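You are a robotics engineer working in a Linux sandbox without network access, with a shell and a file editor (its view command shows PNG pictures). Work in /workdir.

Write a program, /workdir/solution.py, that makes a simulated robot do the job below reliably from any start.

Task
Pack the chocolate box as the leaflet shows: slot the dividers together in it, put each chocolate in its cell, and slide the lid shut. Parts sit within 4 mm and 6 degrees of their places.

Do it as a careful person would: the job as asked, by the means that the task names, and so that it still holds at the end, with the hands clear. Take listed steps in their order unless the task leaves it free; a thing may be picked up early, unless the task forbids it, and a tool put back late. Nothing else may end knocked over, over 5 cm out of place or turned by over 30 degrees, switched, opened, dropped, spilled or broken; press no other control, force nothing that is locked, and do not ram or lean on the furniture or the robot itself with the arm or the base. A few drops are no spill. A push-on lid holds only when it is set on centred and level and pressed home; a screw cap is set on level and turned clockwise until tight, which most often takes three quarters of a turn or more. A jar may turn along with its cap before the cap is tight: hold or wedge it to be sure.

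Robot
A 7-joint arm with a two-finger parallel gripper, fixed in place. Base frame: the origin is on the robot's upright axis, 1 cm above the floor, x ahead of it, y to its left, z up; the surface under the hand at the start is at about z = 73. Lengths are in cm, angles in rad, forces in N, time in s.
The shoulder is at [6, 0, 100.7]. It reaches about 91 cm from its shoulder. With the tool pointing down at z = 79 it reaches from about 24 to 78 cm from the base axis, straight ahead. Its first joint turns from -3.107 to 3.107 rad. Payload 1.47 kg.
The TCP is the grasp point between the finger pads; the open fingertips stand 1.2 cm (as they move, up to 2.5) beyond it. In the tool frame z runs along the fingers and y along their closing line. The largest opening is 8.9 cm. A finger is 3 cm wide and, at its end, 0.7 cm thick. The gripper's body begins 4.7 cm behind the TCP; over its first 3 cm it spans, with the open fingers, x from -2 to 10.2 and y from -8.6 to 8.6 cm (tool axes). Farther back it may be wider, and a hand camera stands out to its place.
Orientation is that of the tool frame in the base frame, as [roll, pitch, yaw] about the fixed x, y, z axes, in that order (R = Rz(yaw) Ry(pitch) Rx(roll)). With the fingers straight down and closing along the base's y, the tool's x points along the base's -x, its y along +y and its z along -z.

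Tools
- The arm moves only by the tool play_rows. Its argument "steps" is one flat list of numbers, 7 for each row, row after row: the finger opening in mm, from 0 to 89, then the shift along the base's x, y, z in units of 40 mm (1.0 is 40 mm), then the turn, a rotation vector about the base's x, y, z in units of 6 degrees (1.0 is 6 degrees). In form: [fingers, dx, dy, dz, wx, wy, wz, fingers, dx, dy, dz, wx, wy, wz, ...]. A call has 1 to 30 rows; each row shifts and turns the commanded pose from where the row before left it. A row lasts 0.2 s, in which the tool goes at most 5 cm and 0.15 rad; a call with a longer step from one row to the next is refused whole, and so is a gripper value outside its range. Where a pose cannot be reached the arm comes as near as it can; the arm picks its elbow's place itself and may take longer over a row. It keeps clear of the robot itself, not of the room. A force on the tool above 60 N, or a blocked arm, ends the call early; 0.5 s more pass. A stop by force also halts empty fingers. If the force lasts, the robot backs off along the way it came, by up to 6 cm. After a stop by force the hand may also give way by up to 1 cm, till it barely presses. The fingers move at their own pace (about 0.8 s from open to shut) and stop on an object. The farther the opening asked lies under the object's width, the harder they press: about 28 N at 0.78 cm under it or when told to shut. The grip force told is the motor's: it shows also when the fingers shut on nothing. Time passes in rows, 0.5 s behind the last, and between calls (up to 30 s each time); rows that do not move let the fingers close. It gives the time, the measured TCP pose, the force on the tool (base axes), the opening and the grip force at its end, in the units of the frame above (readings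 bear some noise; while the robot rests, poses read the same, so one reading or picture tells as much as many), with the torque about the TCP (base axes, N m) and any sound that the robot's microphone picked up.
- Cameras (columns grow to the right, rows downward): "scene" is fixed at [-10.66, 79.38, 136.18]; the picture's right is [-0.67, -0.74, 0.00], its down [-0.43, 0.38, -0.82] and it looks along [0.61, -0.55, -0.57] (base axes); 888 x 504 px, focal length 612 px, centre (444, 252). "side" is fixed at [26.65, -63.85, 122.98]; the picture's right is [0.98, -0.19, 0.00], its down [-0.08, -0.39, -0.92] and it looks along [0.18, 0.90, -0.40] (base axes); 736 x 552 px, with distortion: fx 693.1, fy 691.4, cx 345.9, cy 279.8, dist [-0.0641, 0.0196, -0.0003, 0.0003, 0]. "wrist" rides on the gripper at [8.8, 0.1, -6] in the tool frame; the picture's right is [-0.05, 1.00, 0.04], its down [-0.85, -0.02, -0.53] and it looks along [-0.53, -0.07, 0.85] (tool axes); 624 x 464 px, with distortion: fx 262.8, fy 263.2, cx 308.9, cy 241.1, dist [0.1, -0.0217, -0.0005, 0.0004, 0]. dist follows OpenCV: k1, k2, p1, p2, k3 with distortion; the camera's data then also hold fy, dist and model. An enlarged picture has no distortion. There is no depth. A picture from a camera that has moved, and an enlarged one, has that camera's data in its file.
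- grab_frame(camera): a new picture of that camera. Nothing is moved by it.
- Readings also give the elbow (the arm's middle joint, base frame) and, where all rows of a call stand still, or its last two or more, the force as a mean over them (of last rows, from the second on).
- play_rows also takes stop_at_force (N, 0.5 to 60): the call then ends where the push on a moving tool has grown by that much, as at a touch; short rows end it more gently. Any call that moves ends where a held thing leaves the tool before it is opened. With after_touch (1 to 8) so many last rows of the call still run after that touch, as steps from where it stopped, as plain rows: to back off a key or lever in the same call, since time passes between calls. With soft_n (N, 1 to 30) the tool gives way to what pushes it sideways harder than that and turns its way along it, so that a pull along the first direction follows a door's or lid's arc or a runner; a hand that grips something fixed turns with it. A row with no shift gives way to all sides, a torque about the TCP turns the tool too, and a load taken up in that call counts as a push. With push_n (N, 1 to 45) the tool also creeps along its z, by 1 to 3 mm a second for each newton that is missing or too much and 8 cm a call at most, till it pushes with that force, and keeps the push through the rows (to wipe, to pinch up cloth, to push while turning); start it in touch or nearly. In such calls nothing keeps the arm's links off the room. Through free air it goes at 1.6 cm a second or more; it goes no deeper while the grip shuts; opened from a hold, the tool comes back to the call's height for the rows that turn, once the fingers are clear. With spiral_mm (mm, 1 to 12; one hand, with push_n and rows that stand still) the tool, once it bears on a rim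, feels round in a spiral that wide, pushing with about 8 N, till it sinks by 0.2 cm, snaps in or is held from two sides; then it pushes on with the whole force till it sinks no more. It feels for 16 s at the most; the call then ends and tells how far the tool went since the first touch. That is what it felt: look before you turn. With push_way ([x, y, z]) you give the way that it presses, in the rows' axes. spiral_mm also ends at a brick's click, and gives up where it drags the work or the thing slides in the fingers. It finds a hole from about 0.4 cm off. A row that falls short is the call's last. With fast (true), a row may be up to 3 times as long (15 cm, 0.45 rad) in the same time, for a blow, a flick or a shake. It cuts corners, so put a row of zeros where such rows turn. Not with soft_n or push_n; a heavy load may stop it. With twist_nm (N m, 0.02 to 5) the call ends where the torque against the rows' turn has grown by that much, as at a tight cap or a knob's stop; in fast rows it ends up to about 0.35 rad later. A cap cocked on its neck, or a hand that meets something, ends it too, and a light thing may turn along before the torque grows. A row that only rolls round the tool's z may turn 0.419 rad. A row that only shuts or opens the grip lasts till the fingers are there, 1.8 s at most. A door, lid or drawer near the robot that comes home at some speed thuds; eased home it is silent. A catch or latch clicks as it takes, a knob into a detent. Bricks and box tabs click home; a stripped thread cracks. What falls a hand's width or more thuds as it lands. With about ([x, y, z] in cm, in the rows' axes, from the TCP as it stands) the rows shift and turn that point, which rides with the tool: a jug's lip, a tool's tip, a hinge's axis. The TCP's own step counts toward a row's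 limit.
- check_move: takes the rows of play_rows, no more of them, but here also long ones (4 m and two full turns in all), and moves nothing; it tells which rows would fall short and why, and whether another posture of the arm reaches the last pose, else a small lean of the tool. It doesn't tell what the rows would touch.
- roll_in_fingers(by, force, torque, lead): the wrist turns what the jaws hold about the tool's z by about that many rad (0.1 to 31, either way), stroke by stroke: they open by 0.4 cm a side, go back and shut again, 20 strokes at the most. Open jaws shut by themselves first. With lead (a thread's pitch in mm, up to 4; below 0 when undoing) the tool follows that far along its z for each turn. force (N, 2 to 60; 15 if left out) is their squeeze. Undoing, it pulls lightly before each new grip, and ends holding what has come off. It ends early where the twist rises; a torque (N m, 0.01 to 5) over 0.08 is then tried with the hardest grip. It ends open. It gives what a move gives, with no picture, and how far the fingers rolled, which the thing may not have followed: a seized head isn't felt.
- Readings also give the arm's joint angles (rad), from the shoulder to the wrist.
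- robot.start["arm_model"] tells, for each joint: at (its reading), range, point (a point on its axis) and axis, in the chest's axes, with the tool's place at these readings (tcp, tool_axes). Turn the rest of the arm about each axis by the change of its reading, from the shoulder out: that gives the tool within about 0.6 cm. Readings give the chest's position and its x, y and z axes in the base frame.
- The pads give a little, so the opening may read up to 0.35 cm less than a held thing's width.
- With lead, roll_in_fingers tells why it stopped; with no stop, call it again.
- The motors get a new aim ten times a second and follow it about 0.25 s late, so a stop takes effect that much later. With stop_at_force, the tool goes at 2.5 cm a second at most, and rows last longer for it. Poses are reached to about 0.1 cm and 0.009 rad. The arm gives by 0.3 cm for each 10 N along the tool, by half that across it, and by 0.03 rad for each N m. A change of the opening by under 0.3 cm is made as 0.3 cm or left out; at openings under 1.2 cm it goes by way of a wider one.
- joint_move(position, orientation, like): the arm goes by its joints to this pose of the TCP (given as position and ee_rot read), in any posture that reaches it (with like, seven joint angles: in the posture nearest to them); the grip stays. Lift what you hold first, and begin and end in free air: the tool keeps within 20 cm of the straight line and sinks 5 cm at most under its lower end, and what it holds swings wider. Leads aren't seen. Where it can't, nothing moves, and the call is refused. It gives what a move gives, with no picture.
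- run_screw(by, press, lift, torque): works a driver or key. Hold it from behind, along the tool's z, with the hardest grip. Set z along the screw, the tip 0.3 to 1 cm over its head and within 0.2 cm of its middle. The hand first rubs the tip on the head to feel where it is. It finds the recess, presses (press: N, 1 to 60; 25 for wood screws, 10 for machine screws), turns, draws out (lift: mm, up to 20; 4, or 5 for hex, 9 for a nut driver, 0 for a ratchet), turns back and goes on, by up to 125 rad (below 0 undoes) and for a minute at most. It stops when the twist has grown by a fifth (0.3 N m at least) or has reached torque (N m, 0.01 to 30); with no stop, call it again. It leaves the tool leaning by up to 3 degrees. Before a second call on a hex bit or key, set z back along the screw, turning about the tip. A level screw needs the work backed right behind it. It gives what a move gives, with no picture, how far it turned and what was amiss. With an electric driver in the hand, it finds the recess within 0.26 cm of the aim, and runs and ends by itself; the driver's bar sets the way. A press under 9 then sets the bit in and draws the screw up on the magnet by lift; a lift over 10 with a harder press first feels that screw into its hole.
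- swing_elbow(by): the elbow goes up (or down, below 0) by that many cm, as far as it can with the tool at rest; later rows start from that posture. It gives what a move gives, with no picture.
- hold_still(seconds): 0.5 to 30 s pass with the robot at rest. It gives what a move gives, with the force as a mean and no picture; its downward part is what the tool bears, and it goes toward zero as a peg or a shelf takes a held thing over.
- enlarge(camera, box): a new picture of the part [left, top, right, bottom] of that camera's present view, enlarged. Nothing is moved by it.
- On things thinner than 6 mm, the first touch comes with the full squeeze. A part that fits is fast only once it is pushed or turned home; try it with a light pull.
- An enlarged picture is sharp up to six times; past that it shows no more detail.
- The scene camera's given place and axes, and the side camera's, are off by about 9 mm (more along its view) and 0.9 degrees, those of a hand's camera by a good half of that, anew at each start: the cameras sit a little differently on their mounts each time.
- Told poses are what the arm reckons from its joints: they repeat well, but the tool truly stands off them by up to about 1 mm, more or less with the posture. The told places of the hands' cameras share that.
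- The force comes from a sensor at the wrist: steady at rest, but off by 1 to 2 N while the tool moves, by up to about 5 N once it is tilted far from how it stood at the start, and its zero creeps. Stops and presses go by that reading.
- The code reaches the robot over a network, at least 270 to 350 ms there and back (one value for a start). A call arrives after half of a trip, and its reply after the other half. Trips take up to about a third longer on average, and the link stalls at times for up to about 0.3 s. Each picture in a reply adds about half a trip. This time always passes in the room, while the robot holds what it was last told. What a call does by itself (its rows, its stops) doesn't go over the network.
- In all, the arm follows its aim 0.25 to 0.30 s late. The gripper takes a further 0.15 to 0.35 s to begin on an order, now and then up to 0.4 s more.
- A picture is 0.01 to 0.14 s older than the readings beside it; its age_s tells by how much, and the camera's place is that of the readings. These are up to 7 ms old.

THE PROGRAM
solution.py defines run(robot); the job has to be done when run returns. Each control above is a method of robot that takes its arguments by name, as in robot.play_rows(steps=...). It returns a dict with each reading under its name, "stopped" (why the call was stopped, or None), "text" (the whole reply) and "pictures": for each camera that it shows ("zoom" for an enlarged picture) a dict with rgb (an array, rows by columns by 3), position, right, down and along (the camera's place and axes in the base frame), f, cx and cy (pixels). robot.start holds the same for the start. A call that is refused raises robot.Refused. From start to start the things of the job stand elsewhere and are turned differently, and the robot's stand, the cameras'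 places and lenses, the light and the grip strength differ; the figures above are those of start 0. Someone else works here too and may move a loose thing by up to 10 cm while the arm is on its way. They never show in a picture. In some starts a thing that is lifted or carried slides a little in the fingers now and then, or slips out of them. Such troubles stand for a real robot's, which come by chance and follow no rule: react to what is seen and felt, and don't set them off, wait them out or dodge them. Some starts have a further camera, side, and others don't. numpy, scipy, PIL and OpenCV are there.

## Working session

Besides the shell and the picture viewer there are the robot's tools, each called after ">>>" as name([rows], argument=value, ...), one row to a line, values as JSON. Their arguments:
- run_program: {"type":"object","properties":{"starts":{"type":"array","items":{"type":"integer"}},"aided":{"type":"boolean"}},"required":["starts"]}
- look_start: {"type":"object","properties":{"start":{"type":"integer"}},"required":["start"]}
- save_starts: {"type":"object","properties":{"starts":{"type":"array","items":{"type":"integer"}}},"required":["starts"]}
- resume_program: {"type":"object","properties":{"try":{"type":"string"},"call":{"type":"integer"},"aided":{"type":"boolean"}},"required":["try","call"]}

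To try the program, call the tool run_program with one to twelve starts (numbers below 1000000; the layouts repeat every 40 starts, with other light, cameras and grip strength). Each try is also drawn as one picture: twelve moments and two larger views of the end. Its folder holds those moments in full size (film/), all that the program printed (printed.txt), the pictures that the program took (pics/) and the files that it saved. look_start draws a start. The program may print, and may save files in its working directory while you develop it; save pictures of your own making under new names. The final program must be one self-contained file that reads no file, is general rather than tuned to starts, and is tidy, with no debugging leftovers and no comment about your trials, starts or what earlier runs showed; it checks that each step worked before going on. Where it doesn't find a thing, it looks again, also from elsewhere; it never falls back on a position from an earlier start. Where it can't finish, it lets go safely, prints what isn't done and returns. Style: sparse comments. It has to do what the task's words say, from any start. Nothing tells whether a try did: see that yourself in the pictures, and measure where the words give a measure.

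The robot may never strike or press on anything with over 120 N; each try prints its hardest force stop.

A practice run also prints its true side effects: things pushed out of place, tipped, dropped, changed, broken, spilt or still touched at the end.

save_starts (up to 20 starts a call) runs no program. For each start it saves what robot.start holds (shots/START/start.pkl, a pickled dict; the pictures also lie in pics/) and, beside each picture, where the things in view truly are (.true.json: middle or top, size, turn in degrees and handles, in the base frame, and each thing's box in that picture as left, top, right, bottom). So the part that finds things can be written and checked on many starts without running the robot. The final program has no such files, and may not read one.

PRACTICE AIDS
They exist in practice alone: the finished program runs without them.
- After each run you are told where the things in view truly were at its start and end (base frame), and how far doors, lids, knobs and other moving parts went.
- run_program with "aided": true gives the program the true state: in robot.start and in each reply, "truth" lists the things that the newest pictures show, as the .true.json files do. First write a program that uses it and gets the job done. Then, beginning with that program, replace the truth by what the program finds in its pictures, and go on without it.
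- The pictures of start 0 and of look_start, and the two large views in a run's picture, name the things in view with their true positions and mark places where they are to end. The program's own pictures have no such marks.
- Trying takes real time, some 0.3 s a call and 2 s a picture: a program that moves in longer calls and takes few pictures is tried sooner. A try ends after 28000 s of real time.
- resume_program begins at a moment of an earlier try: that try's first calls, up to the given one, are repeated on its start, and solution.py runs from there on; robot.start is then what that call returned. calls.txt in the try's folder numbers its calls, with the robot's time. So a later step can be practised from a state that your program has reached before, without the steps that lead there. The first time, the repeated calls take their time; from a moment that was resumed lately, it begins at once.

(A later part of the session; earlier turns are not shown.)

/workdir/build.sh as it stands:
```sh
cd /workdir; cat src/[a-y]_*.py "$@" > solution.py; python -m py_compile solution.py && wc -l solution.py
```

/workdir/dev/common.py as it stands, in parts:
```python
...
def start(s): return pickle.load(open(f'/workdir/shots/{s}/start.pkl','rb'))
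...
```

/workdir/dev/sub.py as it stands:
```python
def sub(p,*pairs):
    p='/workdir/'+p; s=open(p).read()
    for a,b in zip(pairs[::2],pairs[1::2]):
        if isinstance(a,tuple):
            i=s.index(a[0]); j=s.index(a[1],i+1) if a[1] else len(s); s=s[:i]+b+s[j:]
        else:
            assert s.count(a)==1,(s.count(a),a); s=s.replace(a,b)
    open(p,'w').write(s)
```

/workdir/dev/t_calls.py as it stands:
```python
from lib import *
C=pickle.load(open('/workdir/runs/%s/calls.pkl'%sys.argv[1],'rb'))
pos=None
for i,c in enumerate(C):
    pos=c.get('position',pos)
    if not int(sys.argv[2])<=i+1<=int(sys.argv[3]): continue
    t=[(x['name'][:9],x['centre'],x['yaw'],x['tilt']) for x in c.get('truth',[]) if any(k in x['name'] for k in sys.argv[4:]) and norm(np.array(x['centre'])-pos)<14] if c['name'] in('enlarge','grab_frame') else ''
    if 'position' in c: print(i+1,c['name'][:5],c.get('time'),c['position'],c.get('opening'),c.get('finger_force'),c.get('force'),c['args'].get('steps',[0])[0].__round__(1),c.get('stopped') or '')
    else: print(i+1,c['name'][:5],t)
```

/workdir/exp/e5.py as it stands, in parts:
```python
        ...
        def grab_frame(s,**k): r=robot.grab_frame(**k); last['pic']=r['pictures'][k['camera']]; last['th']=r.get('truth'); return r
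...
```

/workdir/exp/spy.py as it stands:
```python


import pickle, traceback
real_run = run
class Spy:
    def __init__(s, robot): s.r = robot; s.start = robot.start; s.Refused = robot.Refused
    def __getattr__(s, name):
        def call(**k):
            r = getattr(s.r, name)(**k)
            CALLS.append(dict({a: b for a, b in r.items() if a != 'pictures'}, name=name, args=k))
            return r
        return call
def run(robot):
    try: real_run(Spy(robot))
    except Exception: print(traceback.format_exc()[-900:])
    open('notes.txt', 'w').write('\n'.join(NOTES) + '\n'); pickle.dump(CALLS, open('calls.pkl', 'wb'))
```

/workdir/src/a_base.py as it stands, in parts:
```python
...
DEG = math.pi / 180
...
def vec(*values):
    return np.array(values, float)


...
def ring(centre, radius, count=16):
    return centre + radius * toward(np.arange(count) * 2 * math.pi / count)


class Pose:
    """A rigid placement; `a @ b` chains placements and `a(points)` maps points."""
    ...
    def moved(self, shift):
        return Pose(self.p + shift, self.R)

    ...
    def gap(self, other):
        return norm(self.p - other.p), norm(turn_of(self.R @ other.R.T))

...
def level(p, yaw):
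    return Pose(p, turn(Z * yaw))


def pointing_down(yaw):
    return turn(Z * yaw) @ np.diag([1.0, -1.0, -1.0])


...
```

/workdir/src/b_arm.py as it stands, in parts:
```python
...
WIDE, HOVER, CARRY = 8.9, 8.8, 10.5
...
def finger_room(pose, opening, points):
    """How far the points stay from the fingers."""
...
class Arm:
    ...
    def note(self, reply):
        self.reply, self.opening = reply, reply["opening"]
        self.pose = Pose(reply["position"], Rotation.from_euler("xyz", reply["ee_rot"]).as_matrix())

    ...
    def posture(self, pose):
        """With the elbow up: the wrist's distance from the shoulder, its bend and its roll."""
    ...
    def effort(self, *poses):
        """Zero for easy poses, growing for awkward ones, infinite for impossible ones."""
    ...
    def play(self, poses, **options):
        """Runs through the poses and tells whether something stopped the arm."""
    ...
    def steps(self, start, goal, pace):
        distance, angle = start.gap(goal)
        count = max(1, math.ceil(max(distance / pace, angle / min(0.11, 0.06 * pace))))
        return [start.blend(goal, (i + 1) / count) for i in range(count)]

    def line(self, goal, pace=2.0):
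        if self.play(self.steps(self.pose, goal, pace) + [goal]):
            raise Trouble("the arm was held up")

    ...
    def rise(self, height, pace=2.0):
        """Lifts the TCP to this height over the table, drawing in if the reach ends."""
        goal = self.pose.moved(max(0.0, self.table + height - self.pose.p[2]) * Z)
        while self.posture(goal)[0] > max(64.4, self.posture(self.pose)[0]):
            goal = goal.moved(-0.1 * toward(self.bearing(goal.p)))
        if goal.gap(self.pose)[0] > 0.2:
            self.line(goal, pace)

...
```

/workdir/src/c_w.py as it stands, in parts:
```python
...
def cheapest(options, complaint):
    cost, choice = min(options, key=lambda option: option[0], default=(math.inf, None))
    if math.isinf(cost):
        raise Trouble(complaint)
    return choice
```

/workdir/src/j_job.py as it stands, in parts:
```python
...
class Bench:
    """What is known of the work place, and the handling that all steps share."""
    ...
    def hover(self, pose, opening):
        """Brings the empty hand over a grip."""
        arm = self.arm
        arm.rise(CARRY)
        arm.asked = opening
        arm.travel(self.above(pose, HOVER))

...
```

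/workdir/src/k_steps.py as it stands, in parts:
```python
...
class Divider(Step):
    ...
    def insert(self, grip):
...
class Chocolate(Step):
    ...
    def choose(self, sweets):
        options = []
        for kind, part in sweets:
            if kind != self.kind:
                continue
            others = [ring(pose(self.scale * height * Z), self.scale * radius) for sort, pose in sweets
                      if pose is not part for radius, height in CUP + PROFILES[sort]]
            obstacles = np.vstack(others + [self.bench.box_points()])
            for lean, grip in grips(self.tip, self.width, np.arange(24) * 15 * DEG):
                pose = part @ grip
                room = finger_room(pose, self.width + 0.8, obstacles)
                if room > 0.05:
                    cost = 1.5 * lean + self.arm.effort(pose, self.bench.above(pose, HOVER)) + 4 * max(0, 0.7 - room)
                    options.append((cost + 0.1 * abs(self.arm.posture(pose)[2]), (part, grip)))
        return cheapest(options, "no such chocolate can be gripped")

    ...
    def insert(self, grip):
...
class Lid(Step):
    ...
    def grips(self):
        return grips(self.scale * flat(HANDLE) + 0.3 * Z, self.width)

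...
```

```bash
cd /workdir/dev; python t_calls.py 015_start22 4 18; echo; python t_calls.py 015_start22 34 43; echo;  python t_calls.py 015_start22 121 131; echo; python t_calls.py 015_start22 150 162; echo; python t_calls.py 015_start39 5 14;  python t_calls.py 015_start39 34 52
```

```text
4 play_ 6.5 [33.02, 18.93, 82.9] 3.55 0.0 [0.0, 0.0, 0.1] 35.9 
5 play_ 9.0 [33.03, 19.01, 78.31] 3.55 0.1 [0.0, -0.1, 0.2] 35.9 
6 play_ 10.5 [33.03, 19.02, 78.32] 2.73 3.3 [-0.2, 0.1, 0.3] 25.9 
7 play_ 11.9 [33.03, 19.01, 78.32] 3.59 0.1 [-0.2, 0.0, 0.2] 35.9 
8 play_ 13.2 [32.98, 19.04, 80.37] 3.59 0.0 [-0.1, 0.0, -0.2] 35.9 
9 play_ 15.1 [33.06, 19.03, 80.36] 3.59 0.1 [0.0, -0.1, 0.1] 35.9 
10 play_ 16.8 [33.0, 18.99, 78.35] 3.59 0.0 [0.0, -0.1, 0.0] 35.9 
11 play_ 18.2 [33.02, 19.01, 78.39] 2.42 21.1 [-0.2, 0.0, 0.2] 25.9 
12 play_ 19.3 [33.01, 19.0, 78.38] 3.55 0.0 [-0.1, -0.1, -0.1] 35.9 
13 play_ 20.6 [32.97, 19.01, 80.33] 3.59 0.2 [-0.3, -0.3, -0.2] 35.9 
14 play_ 22.0 [32.98, 18.99, 80.31] 3.59 0.1 [-0.3, 0.1, 0.0] 35.9 
15 play_ 23.7 [33.05, 18.92, 78.36] 3.55 0.0 [-0.2, -0.1, 0.0] 35.9 
16 play_ 25.2 [33.05, 18.92, 78.37] 2.57 0.1 [-0.2, 0.0, 0.1] 25.9 
17 play_ 26.7 [33.05, 18.92, 78.37] 3.55 0.0 [-0.2, 0.0, 0.2] 35.9 
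18 play_ 27.9 [33.06, 18.96, 80.39] 3.55 0.1 [-0.3, 0.0, 0.0] 35.9 

34 play_ 56.1 [41.63, 12.9, 82.88] 3.59 0.1 [-0.1, 0.1, 0.2] 35.9 
35 play_ 58.6 [41.66, 12.76, 78.44] 3.59 0.1 [-0.2, 0.1, 0.2] 35.9 
36 play_ 60.1 [41.65, 12.76, 78.45] 2.61 10.7 [-0.2, 0.0, 0.2] 25.9 
37 play_ 61.3 [41.68, 12.77, 78.49] 3.63 0.0 [-0.1, 0.0, 0.1] 35.9 
38 play_ 62.6 [41.6, 12.74, 80.47] 3.63 0.1 [0.0, 0.1, 0.2] 35.9 
39 play_ 64.5 [41.64, 12.85, 80.5] 3.63 0.1 [-0.2, -0.1, 0.1] 35.9 
40 play_ 66.2 [41.62, 12.78, 78.44] 3.63 0.1 [-0.1, 0.0, 0.2] 35.9 
41 play_ 67.6 [41.62, 12.78, 78.45] 2.65 0.2 [-0.1, -0.1, 0.2] 25.9 
42 play_ 69.1 [41.63, 12.78, 78.45] 3.63 0.1 [-0.2, -0.2, 0.2] 35.9 
43 play_ 70.4 [41.62, 12.76, 80.42] 3.63 0.0 [-0.2, -0.1, 0.1] 35.9 

121 play_ 193.3 [48.99, 16.99, 78.53] 2.73 3.3 [0.1, -0.1, 0.1] 25.9 
122 play_ 194.8 [48.99, 16.99, 78.53] 3.59 0.1 [0.1, -0.1, 0.1] 35.9 
123 play_ 196.0 [49.0, 16.96, 80.47] 3.59 0.0 [0.1, -0.1, 0.3] 35.9 
124 play_ 197.9 [49.1, 17.07, 80.44] 3.59 0.0 [0.1, 0.0, 0.1] 35.9 
125 play_ 199.6 [49.1, 17.0, 78.51] 3.59 0.1 [0.1, 0.0, 0.1] 35.9 
126 play_ 201.0 [49.11, 17.0, 78.55] 2.42 21.1 [0.1, 0.2, 0.1] 25.9 
127 play_ 202.1 [49.1, 17.0, 78.55] 3.55 0.1 [0.1, -0.1, 0.2] 35.9 
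128 play_ 203.4 [49.06, 16.96, 80.49] 3.55 0.1 [0.1, 0.1, -0.1] 35.9 
129 play_ 204.9 [49.22, 17.04, 80.48] 3.55 0.0 [0.1, 0.1, 0.1] 35.9 
130 play_ 206.5 [49.01, 17.0, 78.46] 3.55 0.1 [0.0, -0.1, 0.3] 35.9 
131 play_ 208.0 [49.01, 17.01, 78.48] 2.61 0.5 [0.1, -0.2, 0.4] 25.9 

150 play_ 240.2 [52.46, 11.86, 78.33] 3.55 0.1 [0.2, 0.0, 0.3] 35.9 
151 play_ 241.7 [52.45, 11.87, 78.34] 2.69 2.8 [0.2, -0.1, 0.6] 25.9 
152 play_ 243.2 [52.45, 11.87, 78.34] 3.55 0.1 [0.0, 0.0, 0.4] 35.9 
153 play_ 244.4 [52.46, 11.82, 80.39] 3.55 0.0 [0.0, 0.0, 0.2] 35.9 
154 play_ 246.3 [52.38, 11.83, 80.43] 3.55 0.0 [0.1, 0.0, 0.4] 35.9 
155 play_ 248.0 [52.38, 11.74, 78.43] 3.55 0.2 [0.2, -0.1, 0.1] 35.9 
156 play_ 249.6 [52.38, 11.74, 78.44] 2.73 3.4 [0.1, -0.2, 0.2] 25.9 
157 play_ 251.1 [52.38, 11.74, 78.44] 3.59 0.0 [0.2, -0.1, 0.1] 35.9 
158 play_ 252.4 [52.39, 11.77, 80.45] 3.59 0.0 [0.0, -0.1, 0.1] 35.9 
159 play_ 253.9 [52.4, 11.82, 80.47] 3.59 0.1 [0.3, -0.3, 0.1] 35.9 
160 play_ 255.5 [52.4, 11.77, 78.42] 3.59 0.0 [0.1, 0.0, 0.3] 35.9 
161 play_ 257.9 [52.4, 11.78, 78.44] 3.2 1.5 [-0.1, -0.1, 0.2] 25.9 stopped in row 1: the held thing left the tool; the commanded pose is now the measured one

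5 play_ 8.1 [43.58, 29.51, 77.35] 3.35 0.0 [-0.4, 0.1, 0.2] 34.0 
6 play_ 9.8 [43.57, 29.48, 77.34] 2.6 4.7 [-0.5, 0.0, 0.1] 24.0 
7 play_ 11.2 [43.57, 29.48, 77.34] 3.35 0.1 [-0.5, 0.0, 0.2] 34.0 
8 play_ 12.5 [43.54, 29.46, 79.34] 3.35 0.1 [0.1, -0.1, 0.1] 34.0 
9 play_ 14.4 [43.68, 29.52, 79.41] 3.35 0.1 [-0.2, -0.1, 0.2] 34.0 
10 play_ 16.1 [43.53, 29.49, 77.35] 3.35 0.0 [0.1, -0.2, 0.0] 34.0 
11 play_ 18.4 [43.53, 29.5, 77.37] 3.35 0.2 [0.1, -0.1, 0.0] 24.0 
12 play_ 20.2 [43.53, 29.5, 77.37] 3.41 0.0 [0.1, -0.1, -0.1] 34.0 
13 play_ 21.4 [43.56, 29.48, 79.33] 3.41 0.1 [0.1, -0.1, 0.2] 34.0 
14 play_ 22.9 [43.64, 29.5, 79.41] 3.41 0.1 [0.3, -0.3, 0.4] 34.0 
34 play_ 57.8 [51.18, 22.43, 81.99] 3.44 0.0 [-0.2, 0.0, 0.5] 34.0 
35 swing 59.1 [51.18, 22.42, 81.98] 3.44 0.0 [0.1, -0.3, 0.4] 0 
36 play_ 61.7 [51.18, 22.28, 77.62] 3.44 0.8 [-0.6, -0.2, 4.0] 34.0 
37 play_ 64.0 [51.25, 22.28, 77.61] 2.36 23.8 [-0.1, 0.6, 4.0] 24.0 
38 play_ 65.7 [51.18, 22.23, 77.63] 3.44 0.9 [-0.3, -0.3, 3.7] 34.0 
39 play_ 67.0 [51.15, 22.27, 79.53] 3.41 0.1 [-0.2, -0.4, 0.4] 34.0 
40 play_ 68.9 [51.25, 22.3, 79.41] 3.41 0.1 [0.0, -0.2, 0.2] 34.0 
41 play_ 70.6 [51.15, 22.31, 77.45] 3.41 0.0 [-0.2, -0.3, 0.4] 34.0 
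42 play_ 72.2 [51.15, 22.31, 77.47] 2.57 6.0 [-0.3, -0.3, 0.5] 24.0 
43 play_ 73.5 [51.15, 22.31, 77.47] 3.44 0.0 [-0.3, -0.4, 0.5] 34.0 
44 play_ 74.8 [51.15, 22.37, 79.47] 3.44 0.1 [-0.2, -0.5, 0.1] 34.0 
45 play_ 76.3 [51.25, 22.17, 79.52] 3.44 0.1 [-0.5, -0.4, 0.1] 34.0 
46 play_ 78.0 [51.14, 22.31, 77.43] 3.44 0.1 [-0.2, -0.2, 0.2] 34.0 
47 play_ 79.6 [51.16, 22.32, 77.46] 2.57 4.3 [-0.2, -0.1, 0.5] 24.0 
48 play_ 81.0 [51.16, 22.32, 77.46] 3.41 0.0 [-0.2, -0.2, 0.3] 34.0 
49 play_ 82.3 [51.1, 22.29, 79.42] 3.41 0.1 [-0.3, -0.2, 0.1] 34.0 
50 play_ 83.6 [51.24, 22.37, 79.46] 3.41 0.0 [-0.6, 0.0, 0.4] 34.0 
51 play_ 85.3 [51.24, 22.26, 77.46] 3.41 0.0 [-0.1, 0.0, 0.3] 34.0 
52 play_ 88.4 [51.24, 22.27, 77.48] 2.48 1.1 [0.0, 0.1, 0.4] 24.0 stopped in row 1: the held thing left the tool; the commanded pose is now the measured one
```

```bash
cd /workdir; cat > exp/grip.py <<'E'


def run(robot):
    b = Bench(robot); arm = b.arm
    T = {}
    for n in robot.start['pictures']:
        for t in robot.grab_frame(camera=n)['truth']: T[t['name'], tuple(t['centre'])] = t
    S = [t for t in T.values() if 'praline' in t['name'] or 'truffle' in t['name']]
    box = [t for t in T.values() if t['name'] == 'chocolate box'][0]
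    s = (box['size'][0] - .07) / 19.6; arm.table = box['foot_top_z'][0]; w = 2.8 * s
    def raw(o, poses):
        arm.asked = o; t0 = arm.reply['time']
        try: arm.play(poses)
        except Slipped: pass
        r = arm.reply
        return r['opening'], r['finger_force'], r['time'] - t0, bool(r['stopped'])
    B = level(vec(*box['centre'][:2], arm.table), box['yaw'] * DEG)
    pose = cheapest([(l + arm.effort(B @ g), B @ g) for l, g in grips(s * vec(0, 4.975, 3.3), .75)], '')
    b.hover(pose, 2.2); arm.line(pose, .7); out = []
    for o in (.75, .65, .55, .55, .55, .45, .35):
        out.append('%.2f: %.2f %.1fN %.1fs %d' % (o, *raw(o, [arm.pose]))); raw(2.2, [arm.pose])
    note('wall', ' | '.join(out), level=2)
    plans = [('plain', .2, 1.27), ('two', .2, 1.27), ('plain', .08, 1.27), ('two', .08, 1.27), ('move', .2, 1.27), ('plain', .2, .7), ('plain', .35, 1.27), ('plain', .13, 1.27)]
    rng = np.random.default_rng(int(w * 1000))
    for t, (mode, under, h) in zip(S, [plans[i] for i in rng.permutation(8)]):
        p = vec(*t['centre'][:2], t['foot_top_z'][0] + (h - .1 * ('dark' in t['name'])) * s + 2.49)
        obst = np.vstack([ring(vec(*u['centre'][:2], u['foot_top_z'][0] + z), 1.45) for u in S if u is not t for z in (1, 1.9)])
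        poses = [Pose(p, pointing_down(a * DEG)) for a in range(0, 360, 3)]
        poses = sorted([q for q in poses if finger_room(q, w + .8, obst) > .15 and abs(arm.posture(q)[2]) < 1.6], key=lambda q: abs(arm.posture(q)[2]))
        poses = [q for q in poses if q.gap(poses[0])[1] < .3]
        b.hover(poses[0], w + .8); arm.line(poses[0], .7); out = []
        for k in range(30):
            if mode == 'two': raw(w - under + .36, [arm.pose])
            r = raw(w - under, [arm.pose] if mode != 'move' else [arm.pose.moved(.002 * Z * (i + 1)) for i in range(5)])
            r2 = raw(w - under, [arm.pose.moved(.5 * Z), arm.pose.moved(.5 * Z), arm.pose])
            out.append((r, r2))
            q = poses[rng.integers(len(poses))]
            raw(w + .8, [arm.pose] + arm.steps(arm.pose, q.moved(.5 * Z), 2) + [q])
            if max(r[1], r2[1]) > 10 or r[3] or r2[3] or abs(r[0] - r2[0]) > .1 or (r[2] > 2.2 and mode != 'move'): break
        a = np.array([o[0] for o in out[:-1]] or [out[0][0]])
        note(t['name'][:4], mode, under, h, 'n', len(out), 'open', a[:, 0].min() - w, a[:, 0].max() - w, 'F', a[:, 1].min(), a[:, 1].max(), 'last', r[0] - w, r[1:], r2[0] - w, r2[1], level=2)
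    arm.rise(CARRY)
E
bash build.sh exp/grip.py exp/spy.py
```

```text
1604 solution.py
```

>>> run_program(starts=[22,39,1], aided=true)

```text
start 22: the program ran to its end; ended at 303 s after 167 calls; force stops 0; side effects: cb brown0 broken; cb cream0 broken; cb red0 broken; cb red1 broken; cb gold1 broken; picture: runs/016_start22/film.png
truly, at the start (base frame, cm): chocolate box middle [43.9, 43.6, 76.4], turned -51.0 degrees; long divider middle [16.0, 46.2, 76.0], turned 73.0 degrees; short divider middle [17.1, 43.9, 76.0], turned -112.0 degrees; short divider middle [18.5, 41.4, 76.0], turned -103.0 degrees; short divider middle [24.1, 41.1, 76.0], turned -112.0 degrees; dark chocolate truffle middle [33.0, 19.0, 76.0], turned 20.0 degrees; gold foil praline middle [41.6, 12.8, 76.1], turned -79.0 degrees; white chocolate praline middle [36.7, 15.8, 75.8], turned -150.0 degrees; red foil praline middle [47.2, 6.7, 75.9], turned 103.0 degrees; white chocolate praline middle [49.1, 17.0, 75.8], turned -28.0 degrees; red foil praline middle [52.4, 11.8, 75.9], turned 98.0 degrees; dark chocolate truffle middle [43.7, 19.1, 76.0], turned 52.0 degrees; gold foil praline middle [36.7, 23.6, 76.1], turned -79.0 degrees; sliding lid middle [60.9, 29.3, 76.0], turned -150.0 degrees; chocolate platter middle [43.4, 16.7, 74.4], turned -39.0 degrees
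truly, at the end (base frame, cm): chocolate box middle [44.0, 43.6, 76.4], turned -51.0 degrees; long divider middle [16.0, 46.2, 76.0], turned 73.0 degrees; short divider middle [17.1, 43.9, 76.0], turned -112.0 degrees; short divider middle [18.5, 41.4, 76.0], turned -103.0 degrees; short divider middle [24.1, 41.1, 76.0], turned -112.0 degrees; dark chocolate truffle middle [33.1, 19.0, 76.0], turned 20.0 degrees; gold foil praline middle [41.5, 12.8, 76.1], turned -79.0 degrees; white chocolate praline middle [36.7, 15.7, 75.8], turned -151.0 degrees; red foil praline middle [47.2, 6.8, 75.9], turned 104.0 degrees; white chocolate praline middle [49.1, 17.0, 75.8], turned -24.0 degrees; red foil praline middle [52.5, 11.7, 75.9], turned 97.0 degrees; dark chocolate truffle middle [43.8, 19.1, 76.0], turned 63.0 degrees; gold foil praline middle [36.8, 23.7, 76.1], turned -75.0 degrees; sliding lid middle [60.9, 29.3, 76.0], turned -150.0 degrees; chocolate platter middle [43.4, 16.7, 74.4], turned -39.0 degrees; lid rest middle [61.6, 27.1, 74.7], turned -67.0 degrees

start 39: the program ran to its end; ended at 591 s after 318 calls; force stops 0; side effects: none; picture: runs/016_start39/film.png
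truly, at the start (base frame, cm): chocolate box middle [38.9, 62.6, 75.4], turned 157.0 degrees; long divider middle [10.0, 70.0, 75.1], turned 34.0 degrees; short divider middle [10.1, 65.6, 75.1], turned -149.0 degrees; short divider middle [14.7, 64.5, 75.1], turned -149.0 degrees; short divider middle [15.0, 62.0, 75.1], turned -147.0 degrees; dark chocolate truffle middle [43.6, 29.5, 75.0], turned 77.0 degrees; gold foil praline middle [51.2, 22.3, 75.2], turned -22.0 degrees; white chocolate praline middle [47.3, 26.2, 74.8], turned -26.0 degrees; red foil praline middle [52.1, 18.5, 74.9], turned 172.0 degrees; white chocolate praline middle [48.2, 32.7, 74.8], turned 68.0 degrees; red foil praline middle [58.8, 22.5, 74.9], turned -175.0 degrees; dark chocolate truffle middle [44.5, 36.1, 75.0], turned -95.0 degrees; gold foil praline middle [56.1, 26.7, 75.2], turned 41.0 degrees; sliding lid middle [58.4, 42.9, 75.1], turned -111.0 degrees; divider block middle [12.2, 66.5, 73.9], turned -57.0 degrees
truly, at the end (base frame, cm): chocolate box middle [38.9, 62.7, 75.4], turned 157.0 degrees; long divider middle [10.0, 70.0, 75.1], turned 34.0 degrees; short divider middle [10.1, 65.6, 75.1], turned -149.0 degrees; short divider middle [14.7, 64.5, 75.1], turned -149.0 degrees; short divider middle [15.0, 62.0, 75.1], turned -147.0 degrees; dark chocolate truffle middle [43.6, 29.6, 75.0], turned 76.0 degrees; gold foil praline middle [51.2, 22.3, 75.2], turned -22.0 degrees; white chocolate praline middle [47.3, 26.3, 74.8], turned -28.0 degrees; red foil praline middle [52.1, 18.4, 74.9], turned 176.0 degrees; white chocolate praline middle [48.2, 32.7, 74.8], turned 65.0 degrees; red foil praline middle [58.7, 22.6, 74.9], turned -176.0 degrees; dark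 chocolate truffle middle [44.4, 36.1, 75.0], turned -97.0 degrees; gold foil praline middle [56.1, 26.7, 75.2], turned 41.0 degrees; sliding lid middle [58.4, 42.9, 75.1], turned -111.0 degrees; chocolate platter middle [50.4, 27.4, 73.5], turned -45.0 degrees; lid rest middle [58.5, 45.6, 73.9], turned -27.0 degrees

start 1: the program ran to its end; ended at 1231 s after 710 calls; force stops 0; side effects: none; picture: runs/016_start1/film.png
truly, at the start (base frame, cm): chocolate box middle [50.6, 44.2, 75.8], turned 20.0 degrees; long divider middle [23.2, 67.3, 75.4], turned 39.0 degrees; short divider middle [25.6, 62.1, 75.4], turned -157.0 degrees; short divider middle [27.5, 57.3, 75.4], turned -152.0 degrees; short divider middle [27.3, 53.5, 75.4], turned -161.0 degrees; dark chocolate truffle middle [65.3, 13.4, 75.3], turned 28.0 degrees; gold foil praline middle [61.7, 18.6, 75.5], turned 67.0 degrees; white chocolate praline middle [58.3, 10.8, 75.1], turned -162.0 degrees; red foil praline middle [56.9, 14.7, 75.2], turned 118.0 degrees; white chocolate praline middle [66.4, 9.1, 75.1], turned 108.0 degrees; red foil praline middle [56.8, 23.7, 75.2], turned -135.0 degrees; dark chocolate truffle middle [60.9, 4.6, 75.3], turned 105.0 degrees; gold foil praline middle [53.7, 17.7, 75.5], turned 60.0 degrees; sliding lid middle [73.5, 23.6, 75.7], turned 110.0 degrees; chocolate platter middle [60.0, 13.9, 73.8], turned -51.0 degrees
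truly, at the end (base frame, cm): chocolate box middle [50.6, 44.1, 75.8], turned 20.0 degrees; long divider middle [23.2, 67.3, 75.4], turned 39.0 degrees; short divider middle [25.6, 62.1, 75.4], turned -157.0 degrees; short divider middle [27.5, 57.3, 75.4], turned -152.0 degrees; short divider middle [27.3, 53.5, 75.4], turned -161.0 degrees; dark chocolate truffle middle [65.4, 13.5, 75.3], turned 29.0 degrees; gold foil praline middle [62.0, 18.7, 75.5], turned 66.0 degrees; white chocolate praline middle [58.4, 10.8, 75.1], turned -160.0 degrees; red foil praline middle [56.9, 14.7, 75.2], turned 113.0 degrees; white chocolate praline middle [66.5, 9.0, 75.1], turned 116.0 degrees; red foil praline middle [57.0, 23.9, 75.2], turned -134.0 degrees; dark chocolate truffle middle [60.9, 4.6, 75.3], turned 105.0 degrees; gold foil praline middle [53.9, 17.7, 75.5], turned 60.0 degrees; sliding lid middle [73.5, 23.6, 75.7], turned 110.0 degrees; chocolate platter middle [60.2, 14.0, 73.8], turned -51.0 degrees; lid rest middle [74.4, 26.4, 74.1], turned -57.0 degrees
```

```bash
cd /workdir; tail -n 20 runs/016_*/notes.txt
```

```text
==> runs/016_start1/notes.txt <==
#20 wall 0.75: 0.77 15.5N 2.0s 1 | 0.65: 0.77 19.9N 1.7s 0 | 0.55: 0.77 19.6N 1.7s 0 | 0.55: 0.77 20.5N 1.6s 0 | 0.55: 0.77 19.6N 1.7s 0 | 0.45: 0.77 20.2N 1.9s 0 | 0.35: 0.77 20.0N 1.9s 0
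#114 dark plain 0.20 1.27 n 30 open -0.05 0.04 F 2.30 4.60 last -0.010 [2.70 1.50 False] -0.010 2.90
#237 gold two 0.20 1.27 n 30 open -0.09 0.04 F 1.70 4.40 last -0.010 [3.90 1.60 False] -0.010 3.60
#330 whit plain 0.08 1.27 n 30 open -0.010 0.04 F 1.40 2.90 last -0.010 [1.90 1.70 False] -0.010 1.30
#423 red  move 0.20 1.27 n 30 open -0.09 0.04 F 1.80 4.40 last -0.010 [3.50 2.20 False] -0.010 3.00
#516 whit plain 0.20 0.70 n 30 open -0.05 0.04 F 1.90 4.90 last 0.04 [3.40 1.20 False] 0.04 3.60
#609 red  plain 0.13 1.27 n 30 open -0.09 0.04 F 1.00 3.40 last -0.010 [2.80 1.50 False] -0.010 2.90
#702 dark plain 0.35 1.27 n 30 open -0.14 -0.010 F 3.50 6.50 last -0.14 [3.70 1.50 False] -0.14 3.80
#709 gold two 0.08 1.27 n 1 open -0.05 -0.05 F 6.00 6.00 last -0.05 [6.00 1.60 False] -0.010 2.00

==> runs/016_start22/notes.txt <==
#21 wall 0.75: 0.86 0.0N 1.5s 0 | 0.65: 0.82 22.5N 1.4s 0 | 0.55: 0.82 16.6N 2.4s 0 | 0.55: 0.82 16.6N 2.4s 0 | 0.55: 0.82 16.8N 2.2s 0 | 0.45: 0.82 22.7N 1.6s 0 | 0.35: 0.82 17.1N 2.1s 0
#33 dark plain 0.08 1.27 n 3 open -0.006 -0.006 F 1.70 2.10 last 0.22 [0.000 2.30 True] -0.05 0.10
#48 gold two 0.08 1.27 n 3 open -0.05 -0.006 F 0.10 1.40 last -0.24 [20.30 1.60 False] 0.18 0.10
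#57 whit plain 0.20 0.70 n 2 open -0.09 -0.09 F 4.50 4.50 last -0.36 [18.20 2.20 False] -0.21 0.10
#63 red  plain 0.20 1.27 n 1 open -0.24 -0.24 F 22.50 22.50 last -0.24 [22.50 1.50 False] 0.65 1.20
#108 whit plain 0.35 1.27 n 14 open -0.17 -0.09 F 4.70 9.00 last -0.13 [8.30 2.30 False] -0.13 7.80
#120 red  move 0.20 1.27 n 3 open -0.09 -0.05 F 4.10 4.70 last -0.21 [0.000 2.90 True] -0.21 0.000
#151 dark two 0.20 1.27 n 7 open -0.17 -0.05 F 2.00 4.70 last -0.13 [1.60 1.60 False] -0.13 1.60
#166 gold plain 0.13 1.27 n 4 open -0.13 -0.05 F 1.10 2.40 last -0.40 [20.10 1.20 False] -0.13 0.000

==> runs/016_start39/notes.txt <==
#19 wall 0.75: 0.87 18.9N 1.7s 0 | 0.65: 0.78 4.0N 1.6s 0 | 0.55: 0.78 16.7N 2.8s 0 | 0.55: 0.78 17.0N 2.6s 0 | 0.55: 0.78 23.3N 1.5s 0 | 0.45: 0.78 16.8N 2.4s 0 | 0.35: 0.78 16.5N 2.4s 0
#42 dark two 0.08 1.27 n 5 open -0.02 0.010 F 0.40 2.30 last -0.11 [23.10 1.60 False] -0.11 0.20
#49 gold plain 0.13 1.27 n 1 open 0.010 0.010 F 4.00 4.00 last 0.010 [4.00 2.60 False] 0.010 3.40
#80 whit two 0.20 1.27 n 7 open -0.08 0.010 F 4.10 5.20 last -0.08 [1.70 1.60 False] -0.08 3.60
#104 red  plain 0.08 1.27 n 7 open -0.02 0.05 F 0.90 3.70 last -0.08 [14.70 1.50 False] 0.29 1.60
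#197 whit move 0.20 1.27 n 30 open -0.08 0.05 F 2.40 6.20 last 0.010 [5.00 2.00 False] 0.010 5.00
#287 red  plain 0.20 0.70 n 29 open -0.02 0.05 F 3.30 7.50 last -0.14 [24.70 3.50 False] -0.02 7.60
#308 dark plain 0.35 1.27 n 6 open -0.14 -0.02 F 7.20 9.60 last -0.11 [7.60 2.30 False] -0.11 7.20
#317 gold plain 0.20 1.27 n 2 open 0.010 0.010 F 6.30 6.30 last -0.11 [14.30 3.30 False] -0.14 0.10
```

```bash
cd /workdir; python - <<'E'
import sys; sys.path.insert(0,'dev')
from sub import sub
sub('exp/grip.py',("    B = level(","    plans ="),"",("    plans =","    rng ="),"    plans = [('plain', u, 1.27) for u in (.28, .35, .42, .5)] * 2\n",
("            if max(r[1]","        a = np"),"            if max(r[1], r2[1]) > 15 or r[3] or r2[3] or abs(r[0] - r2[0]) > .1 or r[1] < 2: break\n","range(30)","range(24)","    arm.rise(CARRY)\n","    arm.rise(CARRY)\n")
E
bash build.sh exp/grip.py exp/spy.py
```

```text
1598 solution.py
```

>>> run_program(starts=[22,39,62,79,45], aided=true)

```text
start 22: the program ran to its end; ended at 886 s after 492 calls; force stops 0; side effects: cb red1 broken; picture: runs/017_start22/film.png
truly, at the start (base frame, cm): chocolate box middle [43.9, 43.6, 76.4], turned -51.0 degrees; long divider middle [16.0, 46.2, 76.0], turned 73.0 degrees; short divider middle [17.1, 43.9, 76.0], turned -112.0 degrees; short divider middle [18.5, 41.4, 76.0], turned -103.0 degrees; short divider middle [24.1, 41.1, 76.0], turned -112.0 degrees; dark chocolate truffle middle [33.0, 19.0, 76.0], turned 20.0 degrees; gold foil praline middle [41.6, 12.8, 76.1], turned -79.0 degrees; white chocolate praline middle [36.7, 15.8, 75.8], turned -150.0 degrees; red foil praline middle [47.2, 6.7, 75.9], turned 103.0 degrees; white chocolate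 praline middle [49.1, 17.0, 75.8], turned -28.0 degrees; red foil praline middle [52.4, 11.8, 75.9], turned 98.0 degrees; dark chocolate truffle middle [43.7, 19.1, 76.0], turned 52.0 degrees; gold foil praline middle [36.7, 23.6, 76.1], turned -79.0 degrees; sliding lid middle [60.9, 29.3, 76.0], turned -150.0 degrees; chocolate platter middle [43.4, 16.7, 74.4], turned -39.0 degrees
truly, at the end (base frame, cm): chocolate box middle [43.9, 43.6, 76.4], turned -51.0 degrees; long divider middle [16.0, 46.2, 76.0], turned 73.0 degrees; short divider middle [17.1, 43.9, 76.0], turned -112.0 degrees; short divider middle [18.5, 41.4, 76.0], turned -103.0 degrees; short divider middle [24.1, 41.1, 76.0], turned -112.0 degrees; dark chocolate truffle middle [32.9, 18.9, 76.0], turned 12.0 degrees; gold foil praline middle [41.6, 12.7, 76.1], turned -75.0 degrees; white chocolate praline middle [36.7, 15.8, 75.8], turned -157.0 degrees; red foil praline middle [47.2, 6.7, 75.9], turned 108.0 degrees; white chocolate praline middle [49.2, 17.1, 75.8], turned -23.0 degrees; red foil praline middle [52.4, 11.8, 75.9], turned 95.0 degrees; dark chocolate truffle middle [43.6, 19.1, 76.0], turned 43.0 degrees; gold foil praline middle [36.8, 23.7, 76.1], turned -77.0 degrees; sliding lid middle [60.9, 29.3, 76.0], turned -150.0 degrees; chocolate platter middle [43.4, 16.7, 74.4], turned -39.0 degrees; lid rest middle [61.6, 27.1, 74.7], turned -67.0 degrees

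start 39: the program ran to its end; ended at 1069 s after 603 calls; force stops 0; side effects: none; picture: runs/017_start39/film.png
truly, at the start (base frame, cm): chocolate box middle [38.9, 62.6, 75.4], turned 157.0 degrees; long divider middle [10.0, 70.0, 75.1], turned 34.0 degrees; short divider middle [10.1, 65.6, 75.1], turned -149.0 degrees; short divider middle [14.7, 64.5, 75.1], turned -149.0 degrees; short divider middle [15.0, 62.0, 75.1], turned -147.0 degrees; dark chocolate truffle middle [43.6, 29.5, 75.0], turned 77.0 degrees; gold foil praline middle [51.2, 22.3, 75.2], turned -22.0 degrees; white chocolate praline middle [47.3, 26.2, 74.8], turned -26.0 degrees; red foil praline middle [52.1, 18.5, 74.9], turned 172.0 degrees; white chocolate praline middle [48.2, 32.7, 74.8], turned 68.0 degrees; red foil praline middle [58.8, 22.5, 74.9], turned -175.0 degrees; dark chocolate truffle middle [44.5, 36.1, 75.0], turned -95.0 degrees; gold foil praline middle [56.1, 26.7, 75.2], turned 41.0 degrees; sliding lid middle [58.4, 42.9, 75.1], turned -111.0 degrees; divider block middle [12.2, 66.5, 73.9], turned -57.0 degrees
truly, at the end (base frame, cm): chocolate box middle [38.9, 62.6, 75.4], turned 157.0 degrees; long divider middle [10.0, 70.0, 75.1], turned 34.0 degrees; short divider middle [10.1, 65.6, 75.1], turned -149.0 degrees; short divider middle [14.7, 64.5, 75.1], turned -149.0 degrees; short divider middle [15.0, 62.0, 75.1], turned -147.0 degrees; dark chocolate truffle middle [43.8, 29.7, 75.0], turned 76.0 degrees; gold foil praline middle [51.2, 22.3, 75.2], turned -28.0 degrees; white chocolate praline middle [47.2, 26.1, 74.8], turned -30.0 degrees; red foil praline middle [52.0, 18.5, 74.9], turned 178.0 degrees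; white chocolate praline middle [48.2, 32.7, 74.8], turned 67.0 degrees; red foil praline middle [58.7, 22.6, 74.9], turned -178.0 degrees; dark chocolate truffle middle [44.5, 36.1, 75.0], turned -98.0 degrees; gold foil praline middle [56.0, 26.7, 75.2], turned 43.0 degrees; sliding lid middle [58.4, 42.9, 75.1], turned -111.0 degrees; chocolate platter middle [50.5, 27.4, 73.5], turned -45.0 degrees; lid rest middle [58.5, 45.6, 73.9], turned -27.0 degrees

start 62: the program ran to its end; ended at 932 s after 534 calls; force stops 0; side effects: none; picture: runs/017_start62/film.png
truly, at the start (base frame, cm): chocolate box middle [43.9, 43.6, 76.4], turned -51.0 degrees; long divider middle [16.0, 46.2, 76.0], turned 73.0 degrees; short divider middle [17.0, 43.9, 76.0], turned -112.0 degrees; short divider middle [18.5, 41.4, 76.0], turned -103.0 degrees; short divider middle [24.1, 41.1, 76.0], turned -112.0 degrees; dark chocolate truffle middle [33.0, 19.0, 76.0], turned 20.0 degrees; gold foil praline middle [41.5, 12.8, 76.1], turned -79.0 degrees; white chocolate praline middle [36.7, 15.8, 75.8], turned -150.0 degrees; red foil praline middle [47.2, 6.7, 75.9], turned 103.0 degrees; white chocolate praline middle [49.1, 17.1, 75.8], turned -28.0 degrees; red foil praline middle [52.4, 11.8, 75.9], turned 98.0 degrees; dark chocolate truffle middle [43.7, 19.1, 76.0], turned 52.0 degrees; gold foil praline middle [36.7, 23.6, 76.1], turned -79.0 degrees; sliding lid middle [60.9, 29.3, 76.0], turned -150.0 degrees; divider block middle [18.8, 43.2, 74.8], turned -22.0 degrees
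truly, at the end (base frame, cm): chocolate box middle [43.9, 43.6, 76.4], turned -51.0 degrees; long divider middle [16.0, 46.2, 76.0], turned 73.0 degrees; short divider middle [17.0, 43.9, 76.0], turned -112.0 degrees; short divider middle [18.5, 41.4, 76.0], turned -103.0 degrees; short divider middle [24.1, 41.1, 76.0], turned -112.0 degrees; dark chocolate truffle middle [35.3, 19.8, 76.0], turned 18.0 degrees; gold foil praline middle [41.7, 12.8, 76.1], turned -81.0 degrees; white chocolate praline middle [36.6, 15.8, 75.8], turned -155.0 degrees; red foil praline middle [46.9, 6.6, 75.9], turned 104.0 degrees; white chocolate praline middle [49.2, 17.2, 75.8], turned -28.0 degrees; red foil praline middle [52.5, 11.8, 75.9], turned 92.0 degrees; dark chocolate truffle middle [43.5, 19.0, 76.0], turned 53.0 degrees; gold foil praline middle [36.5, 23.5, 76.1], turned -75.0 degrees; sliding lid middle [60.9, 29.3, 76.0], turned -150.0 degrees; chocolate platter middle [43.4, 16.7, 74.4], turned -39.0 degrees; lid rest middle [61.6, 27.2, 74.7], turned -67.0 degrees

start 79: the program ran to its end; ended at 1068 s after 603 calls; force stops 0; side effects: none; picture: runs/017_start79/film.png
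truly, at the start (base frame, cm): chocolate box middle [38.8, 62.6, 75.4], turned 157.0 degrees; long divider middle [9.9, 70.0, 75.1], turned 34.0 degrees; short divider middle [10.1, 65.6, 75.1], turned -149.0 degrees; short divider middle [14.6, 64.6, 75.1], turned -149.0 degrees; short divider middle [15.0, 62.0, 75.1], turned -147.0 degrees; dark chocolate truffle middle [43.6, 29.5, 75.0], turned 77.0 degrees; gold foil praline middle [51.2, 22.4, 75.2], turned -22.0 degrees; white chocolate praline middle [47.3, 26.2, 74.8], turned -26.0 degrees; red foil praline middle [52.1, 18.5, 74.9], turned 172.0 degrees; white chocolate praline middle [48.2, 32.7, 74.8], turned 68.0 degrees; red foil praline middle [58.8, 22.5, 74.9], turned -175.0 degrees; dark chocolate truffle middle [44.5, 36.1, 75.0], turned -95.0 degrees; gold foil praline middle [56.1, 26.7, 75.2], turned 41.0 degrees; sliding lid middle [58.4, 42.9, 75.1], turned -110.0 degrees; divider block middle [12.1, 66.5, 73.9], turned -57.0 degrees
truly, at the end (base frame, cm): chocolate box middle [38.8, 62.6, 75.4], turned 157.0 degrees; long divider middle [9.9, 70.0, 75.1], turned 34.0 degrees; short divider middle [10.1, 65.6, 75.1], turned -149.0 degrees; short divider middle [14.6, 64.6, 75.1], turned -149.0 degrees; short divider middle [15.0, 62.0, 75.1], turned -147.0 degrees; dark chocolate truffle middle [43.7, 29.6, 75.0], turned 75.0 degrees; gold foil praline middle [51.3, 22.4, 75.2], turned -27.0 degrees; white chocolate praline middle [47.5, 26.4, 74.8], turned -30.0 degrees; red foil praline middle [52.1, 18.5, 74.9], turned -180.0 degrees; white chocolate praline middle [48.2, 32.7, 74.8], turned 67.0 degrees; red foil praline middle [58.9, 22.6, 74.9], turned 179.0 degrees; dark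 chocolate truffle middle [44.4, 36.1, 75.0], turned -96.0 degrees; gold foil praline middle [56.1, 26.7, 75.2], turned 43.0 degrees; sliding lid middle [58.4, 42.9, 75.1], turned -110.0 degrees; chocolate platter middle [50.5, 27.5, 73.5], turned -45.0 degrees; lid rest middle [58.5, 45.6, 73.9], turned -27.0 degrees

start 45: the program ran to its end; ended at 847 s after 483 calls; force stops 0; side effects: none; picture: runs/017_start45/film.png
truly, at the start (base frame, cm): chocolate box middle [25.0, 50.2, 76.4], turned 126.0 degrees; long divider middle [5.9, 72.4, 75.4], turned 55.0 degrees; short divider middle [13.6, 70.2, 76.0], turned -118.0 degrees; short divider middle [15.9, 69.1, 76.0], turned -118.0 degrees; short divider middle [17.9, 68.2, 76.0], turned -121.0 degrees; dark chocolate truffle middle [47.9, 9.5, 75.9], turned -1.0 degrees; gold foil praline middle [45.5, 21.9, 76.1], turned 88.0 degrees; white chocolate praline middle [39.7, 15.4, 75.7], turned -105.0 degrees; red foil praline middle [36.6, 18.2, 75.8], turned 4.0 degrees; white chocolate praline middle [44.4, 14.4, 75.7], turned -101.0 degrees; red foil praline middle [52.7, 14.2, 75.8], turned 20.0 degrees; dark chocolate truffle middle [38.7, 27.0, 75.9], turned -174.0 degrees; gold foil praline middle [49.1, 16.9, 76.1], turned 95.0 degrees; sliding lid middle [52.4, 36.6, 76.2], turned -48.0 degrees; lid rest middle [55.6, 41.2, 74.6], turned -97.0 degrees; chocolate platter middle [44.8, 17.2, 74.4], turned -37.0 degrees
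truly, at the end (base frame, cm): chocolate box middle [25.0, 50.2, 76.4], turned 126.0 degrees; long divider middle [5.9, 72.4, 75.4], turned 55.0 degrees; short divider middle [13.6, 70.2, 76.0], turned -118.0 degrees; short divider middle [15.9, 69.1, 76.0], turned -118.0 degrees; short divider middle [17.9, 68.2, 76.0], turned -121.0 degrees; dark chocolate truffle middle [47.8, 9.5, 75.9], turned 7.0 degrees; gold foil praline middle [45.4, 21.8, 76.1], turned 92.0 degrees; white chocolate praline middle [41.2, 21.2, 75.7], turned -103.0 degrees; red foil praline middle [36.7, 18.3, 75.8], turned -3.0 degrees; white chocolate praline middle [44.3, 14.4, 75.7], turned -100.0 degrees; red foil praline middle [52.5, 14.3, 75.8], turned 17.0 degrees; dark chocolate truffle middle [38.5, 26.9, 75.9], turned -172.0 degrees; gold foil praline middle [49.1, 17.0, 76.1], turned 91.0 degrees; sliding lid middle [52.4, 36.6, 76.2], turned -48.0 degrees; chocolate platter middle [44.8, 17.2, 74.4], turned -37.0 degrees; lid rest middle [55.6, 41.2, 74.6], turned -97.0 degrees
```

```bash
cd /workdir; for d in runs/017_*; do echo $d; cut -d' ' -f2,4,6- $d/notes.txt | sort -k2,2; done
```

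```text
runs/017_start22
dark 0.35 n 24 open -0.21 -0.09 F 4.30 9.00 last -0.13 [5.90 2.20 False] -0.13 6.30
whit 0.35 n 24 open -0.21 -0.09 F 4.40 10.50 last -0.13 [6.20 1.70 False] -0.13 7.80
dark 0.42 n 24 open -0.24 -0.13 F 4.70 9.60 last -0.17 [6.80 2.00 False] -0.17 7.70
whit 0.42 n 24 open -0.21 -0.09 F 6.70 11.80 last -0.13 [9.90 1.70 False] -0.13 9.60
gold 0.50 n 24 open -0.32 -0.21 F 4.80 9.70 last -0.28 [8.50 1.70 False] -0.28 8.40
gold 0.50 n 24 open -0.36 -0.24 F 4.20 9.80 last -0.28 [7.00 2.00 False] -0.28 7.00
red plain 1.27 n 4 open -0.09 -0.09 F 6.20 6.70 last -0.24 [0.80 2.60 True] -0.24 1.20
red plain 1.27 n 7 open -0.17 -0.05 F 4.10 6.40 last -0.56 [17.20 2.30 False] -0.24 0.000
runs/017_start39
gold 0.28 n 24 open -0.14 -0.02 F 4.20 8.00 last 0.010 [7.40 1.70 False] 0.010 7.60
whit 0.28 n 24 open -0.11 0.010 F 4.00 7.80 last 0.010 [7.00 1.20 False] 0.010 8.00
whit 0.35 n 24 open -0.11 -0.02 F 6.20 10.10 last -0.08 [7.10 1.70 False] -0.08 7.30
dark 0.42 n 24 open -0.14 -0.02 F 7.50 12.10 last -0.08 [9.80 1.50 False] -0.08 9.40
dark 0.50 n 24 open -0.14 -0.02 F 9.40 13.30 last -0.08 [12.50 1.50 False] -0.08 11.90
gold 0.50 n 24 open -0.14 -0.08 F 9.10 13.30 last -0.14 [10.00 1.70 False] -0.14 10.00
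red plain 1.27 n 24 open -0.11 -0.02 F 6.50 9.70 last -0.02 [7.90 2.10 False] -0.02 7.90
red plain 1.27 n 24 open -0.14 -0.02 F 7.90 11.90 last -0.08 [10.00 2.10 False] -0.08 10.10
runs/017_start45
dark 0.28 n 7 open -0.13 -0.05 F 3.90 6.20 last -0.17 [4.50 1.50 False] -0.24 0.80
gold 0.28 n 24 open -0.13 -0.05 F 2.90 5.90 last -0.09 [5.80 1.70 False] -0.09 6.00
gold 0.35 n 24 open -0.17 -0.09 F 2.90 7.10 last -0.13 [5.60 1.60 False] -0.13 6.30
whit 0.35 n 24 open -0.13 -0.05 F 4.90 8.00 last -0.09 [5.80 2.10 False] -0.09 6.10
whit 0.42 n 1 open -0.45 -0.45 F 0.000 0.000 last -0.45 [0.000 1.50 False] -0.45 0.10
dark 0.50 n 24 open -0.20 -0.09 F 6.80 10.30 last -0.09 [9.80 2.10 False] -0.09 9.80
red plain 1.27 n 24 open -0.17 -0.09 F 5.40 8.70 last -0.09 [8.90 1.40 False] -0.09 8.80
red plain 1.27 n 24 open -0.20 -0.09 F 7.50 11.70 last -0.09 [10.10 1.50 False] -0.09 9.60
runs/017_start62
dark 0.35 n 24 open -0.19 -0.06 F 3.10 6.90 last -0.14 [3.50 1.50 False] -0.14 3.30
whit 0.35 n 24 open -0.14 -0.06 F 3.10 7.20 last -0.14 [5.10 1.50 False] -0.14 5.50
dark 0.42 n 1 open -0.46 -0.46 F 0.000 0.000 last -0.46 [0.000 1.50 False] -0.46 0.10
whit 0.42 n 24 open -0.19 -0.06 F 5.10 7.30 last -0.19 [6.70 2.10 False] -0.19 7.00
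gold 0.50 n 24 open -0.22 -0.09 F 6.40 8.80 last -0.14 [7.40 1.50 False] -0.14 6.80
gold 0.50 n 24 open -0.22 -0.09 F 6.60 9.20 last -0.14 [8.70 1.50 False] -0.14 8.00
red plain 1.27 n 24 open -0.14 -0.03 F 2.30 5.50 last -0.14 [4.30 1.80 False] -0.14 3.70
red plain 1.27 n 24 open -0.14 -0.06 F 2.10 5.70 last -0.03 [5.20 1.50 False] -0.03 4.40
runs/017_start79
gold 0.28 n 24 open -0.16 -0.04 F 2.40 6.60 last -0.04 [5.70 1.40 False] -0.04 5.90
whit 0.28 n 24 open -0.16 -0.010 F 3.70 8.90 last -0.04 [6.50 1.60 False] -0.04 6.40
whit 0.35 n 24 open -0.16 -0.04 F 4.40 7.80 last -0.08 [6.00 1.50 False] -0.08 6.40
dark 0.42 n 24 open -0.16 -0.04 F 6.70 10.40 last -0.08 [7.80 1.70 False] -0.08 8.50
dark 0.50 n 24 open -0.20 -0.08 F 8.90 10.60 last -0.12 [9.50 1.60 False] -0.12 10.10
gold 0.50 n 24 open -0.20 -0.08 F 7.70 10.60 last -0.20 [7.90 1.70 False] -0.20 8.50
red plain 1.27 n 24 open -0.12 -0.04 F 4.30 7.90 last -0.04 [7.40 1.70 False] -0.04 7.70
red plain 1.27 n 24 open -0.16 -0.08 F 6.60 10.30 last -0.12 [8.00 1.50 False] -0.12 7.70
```

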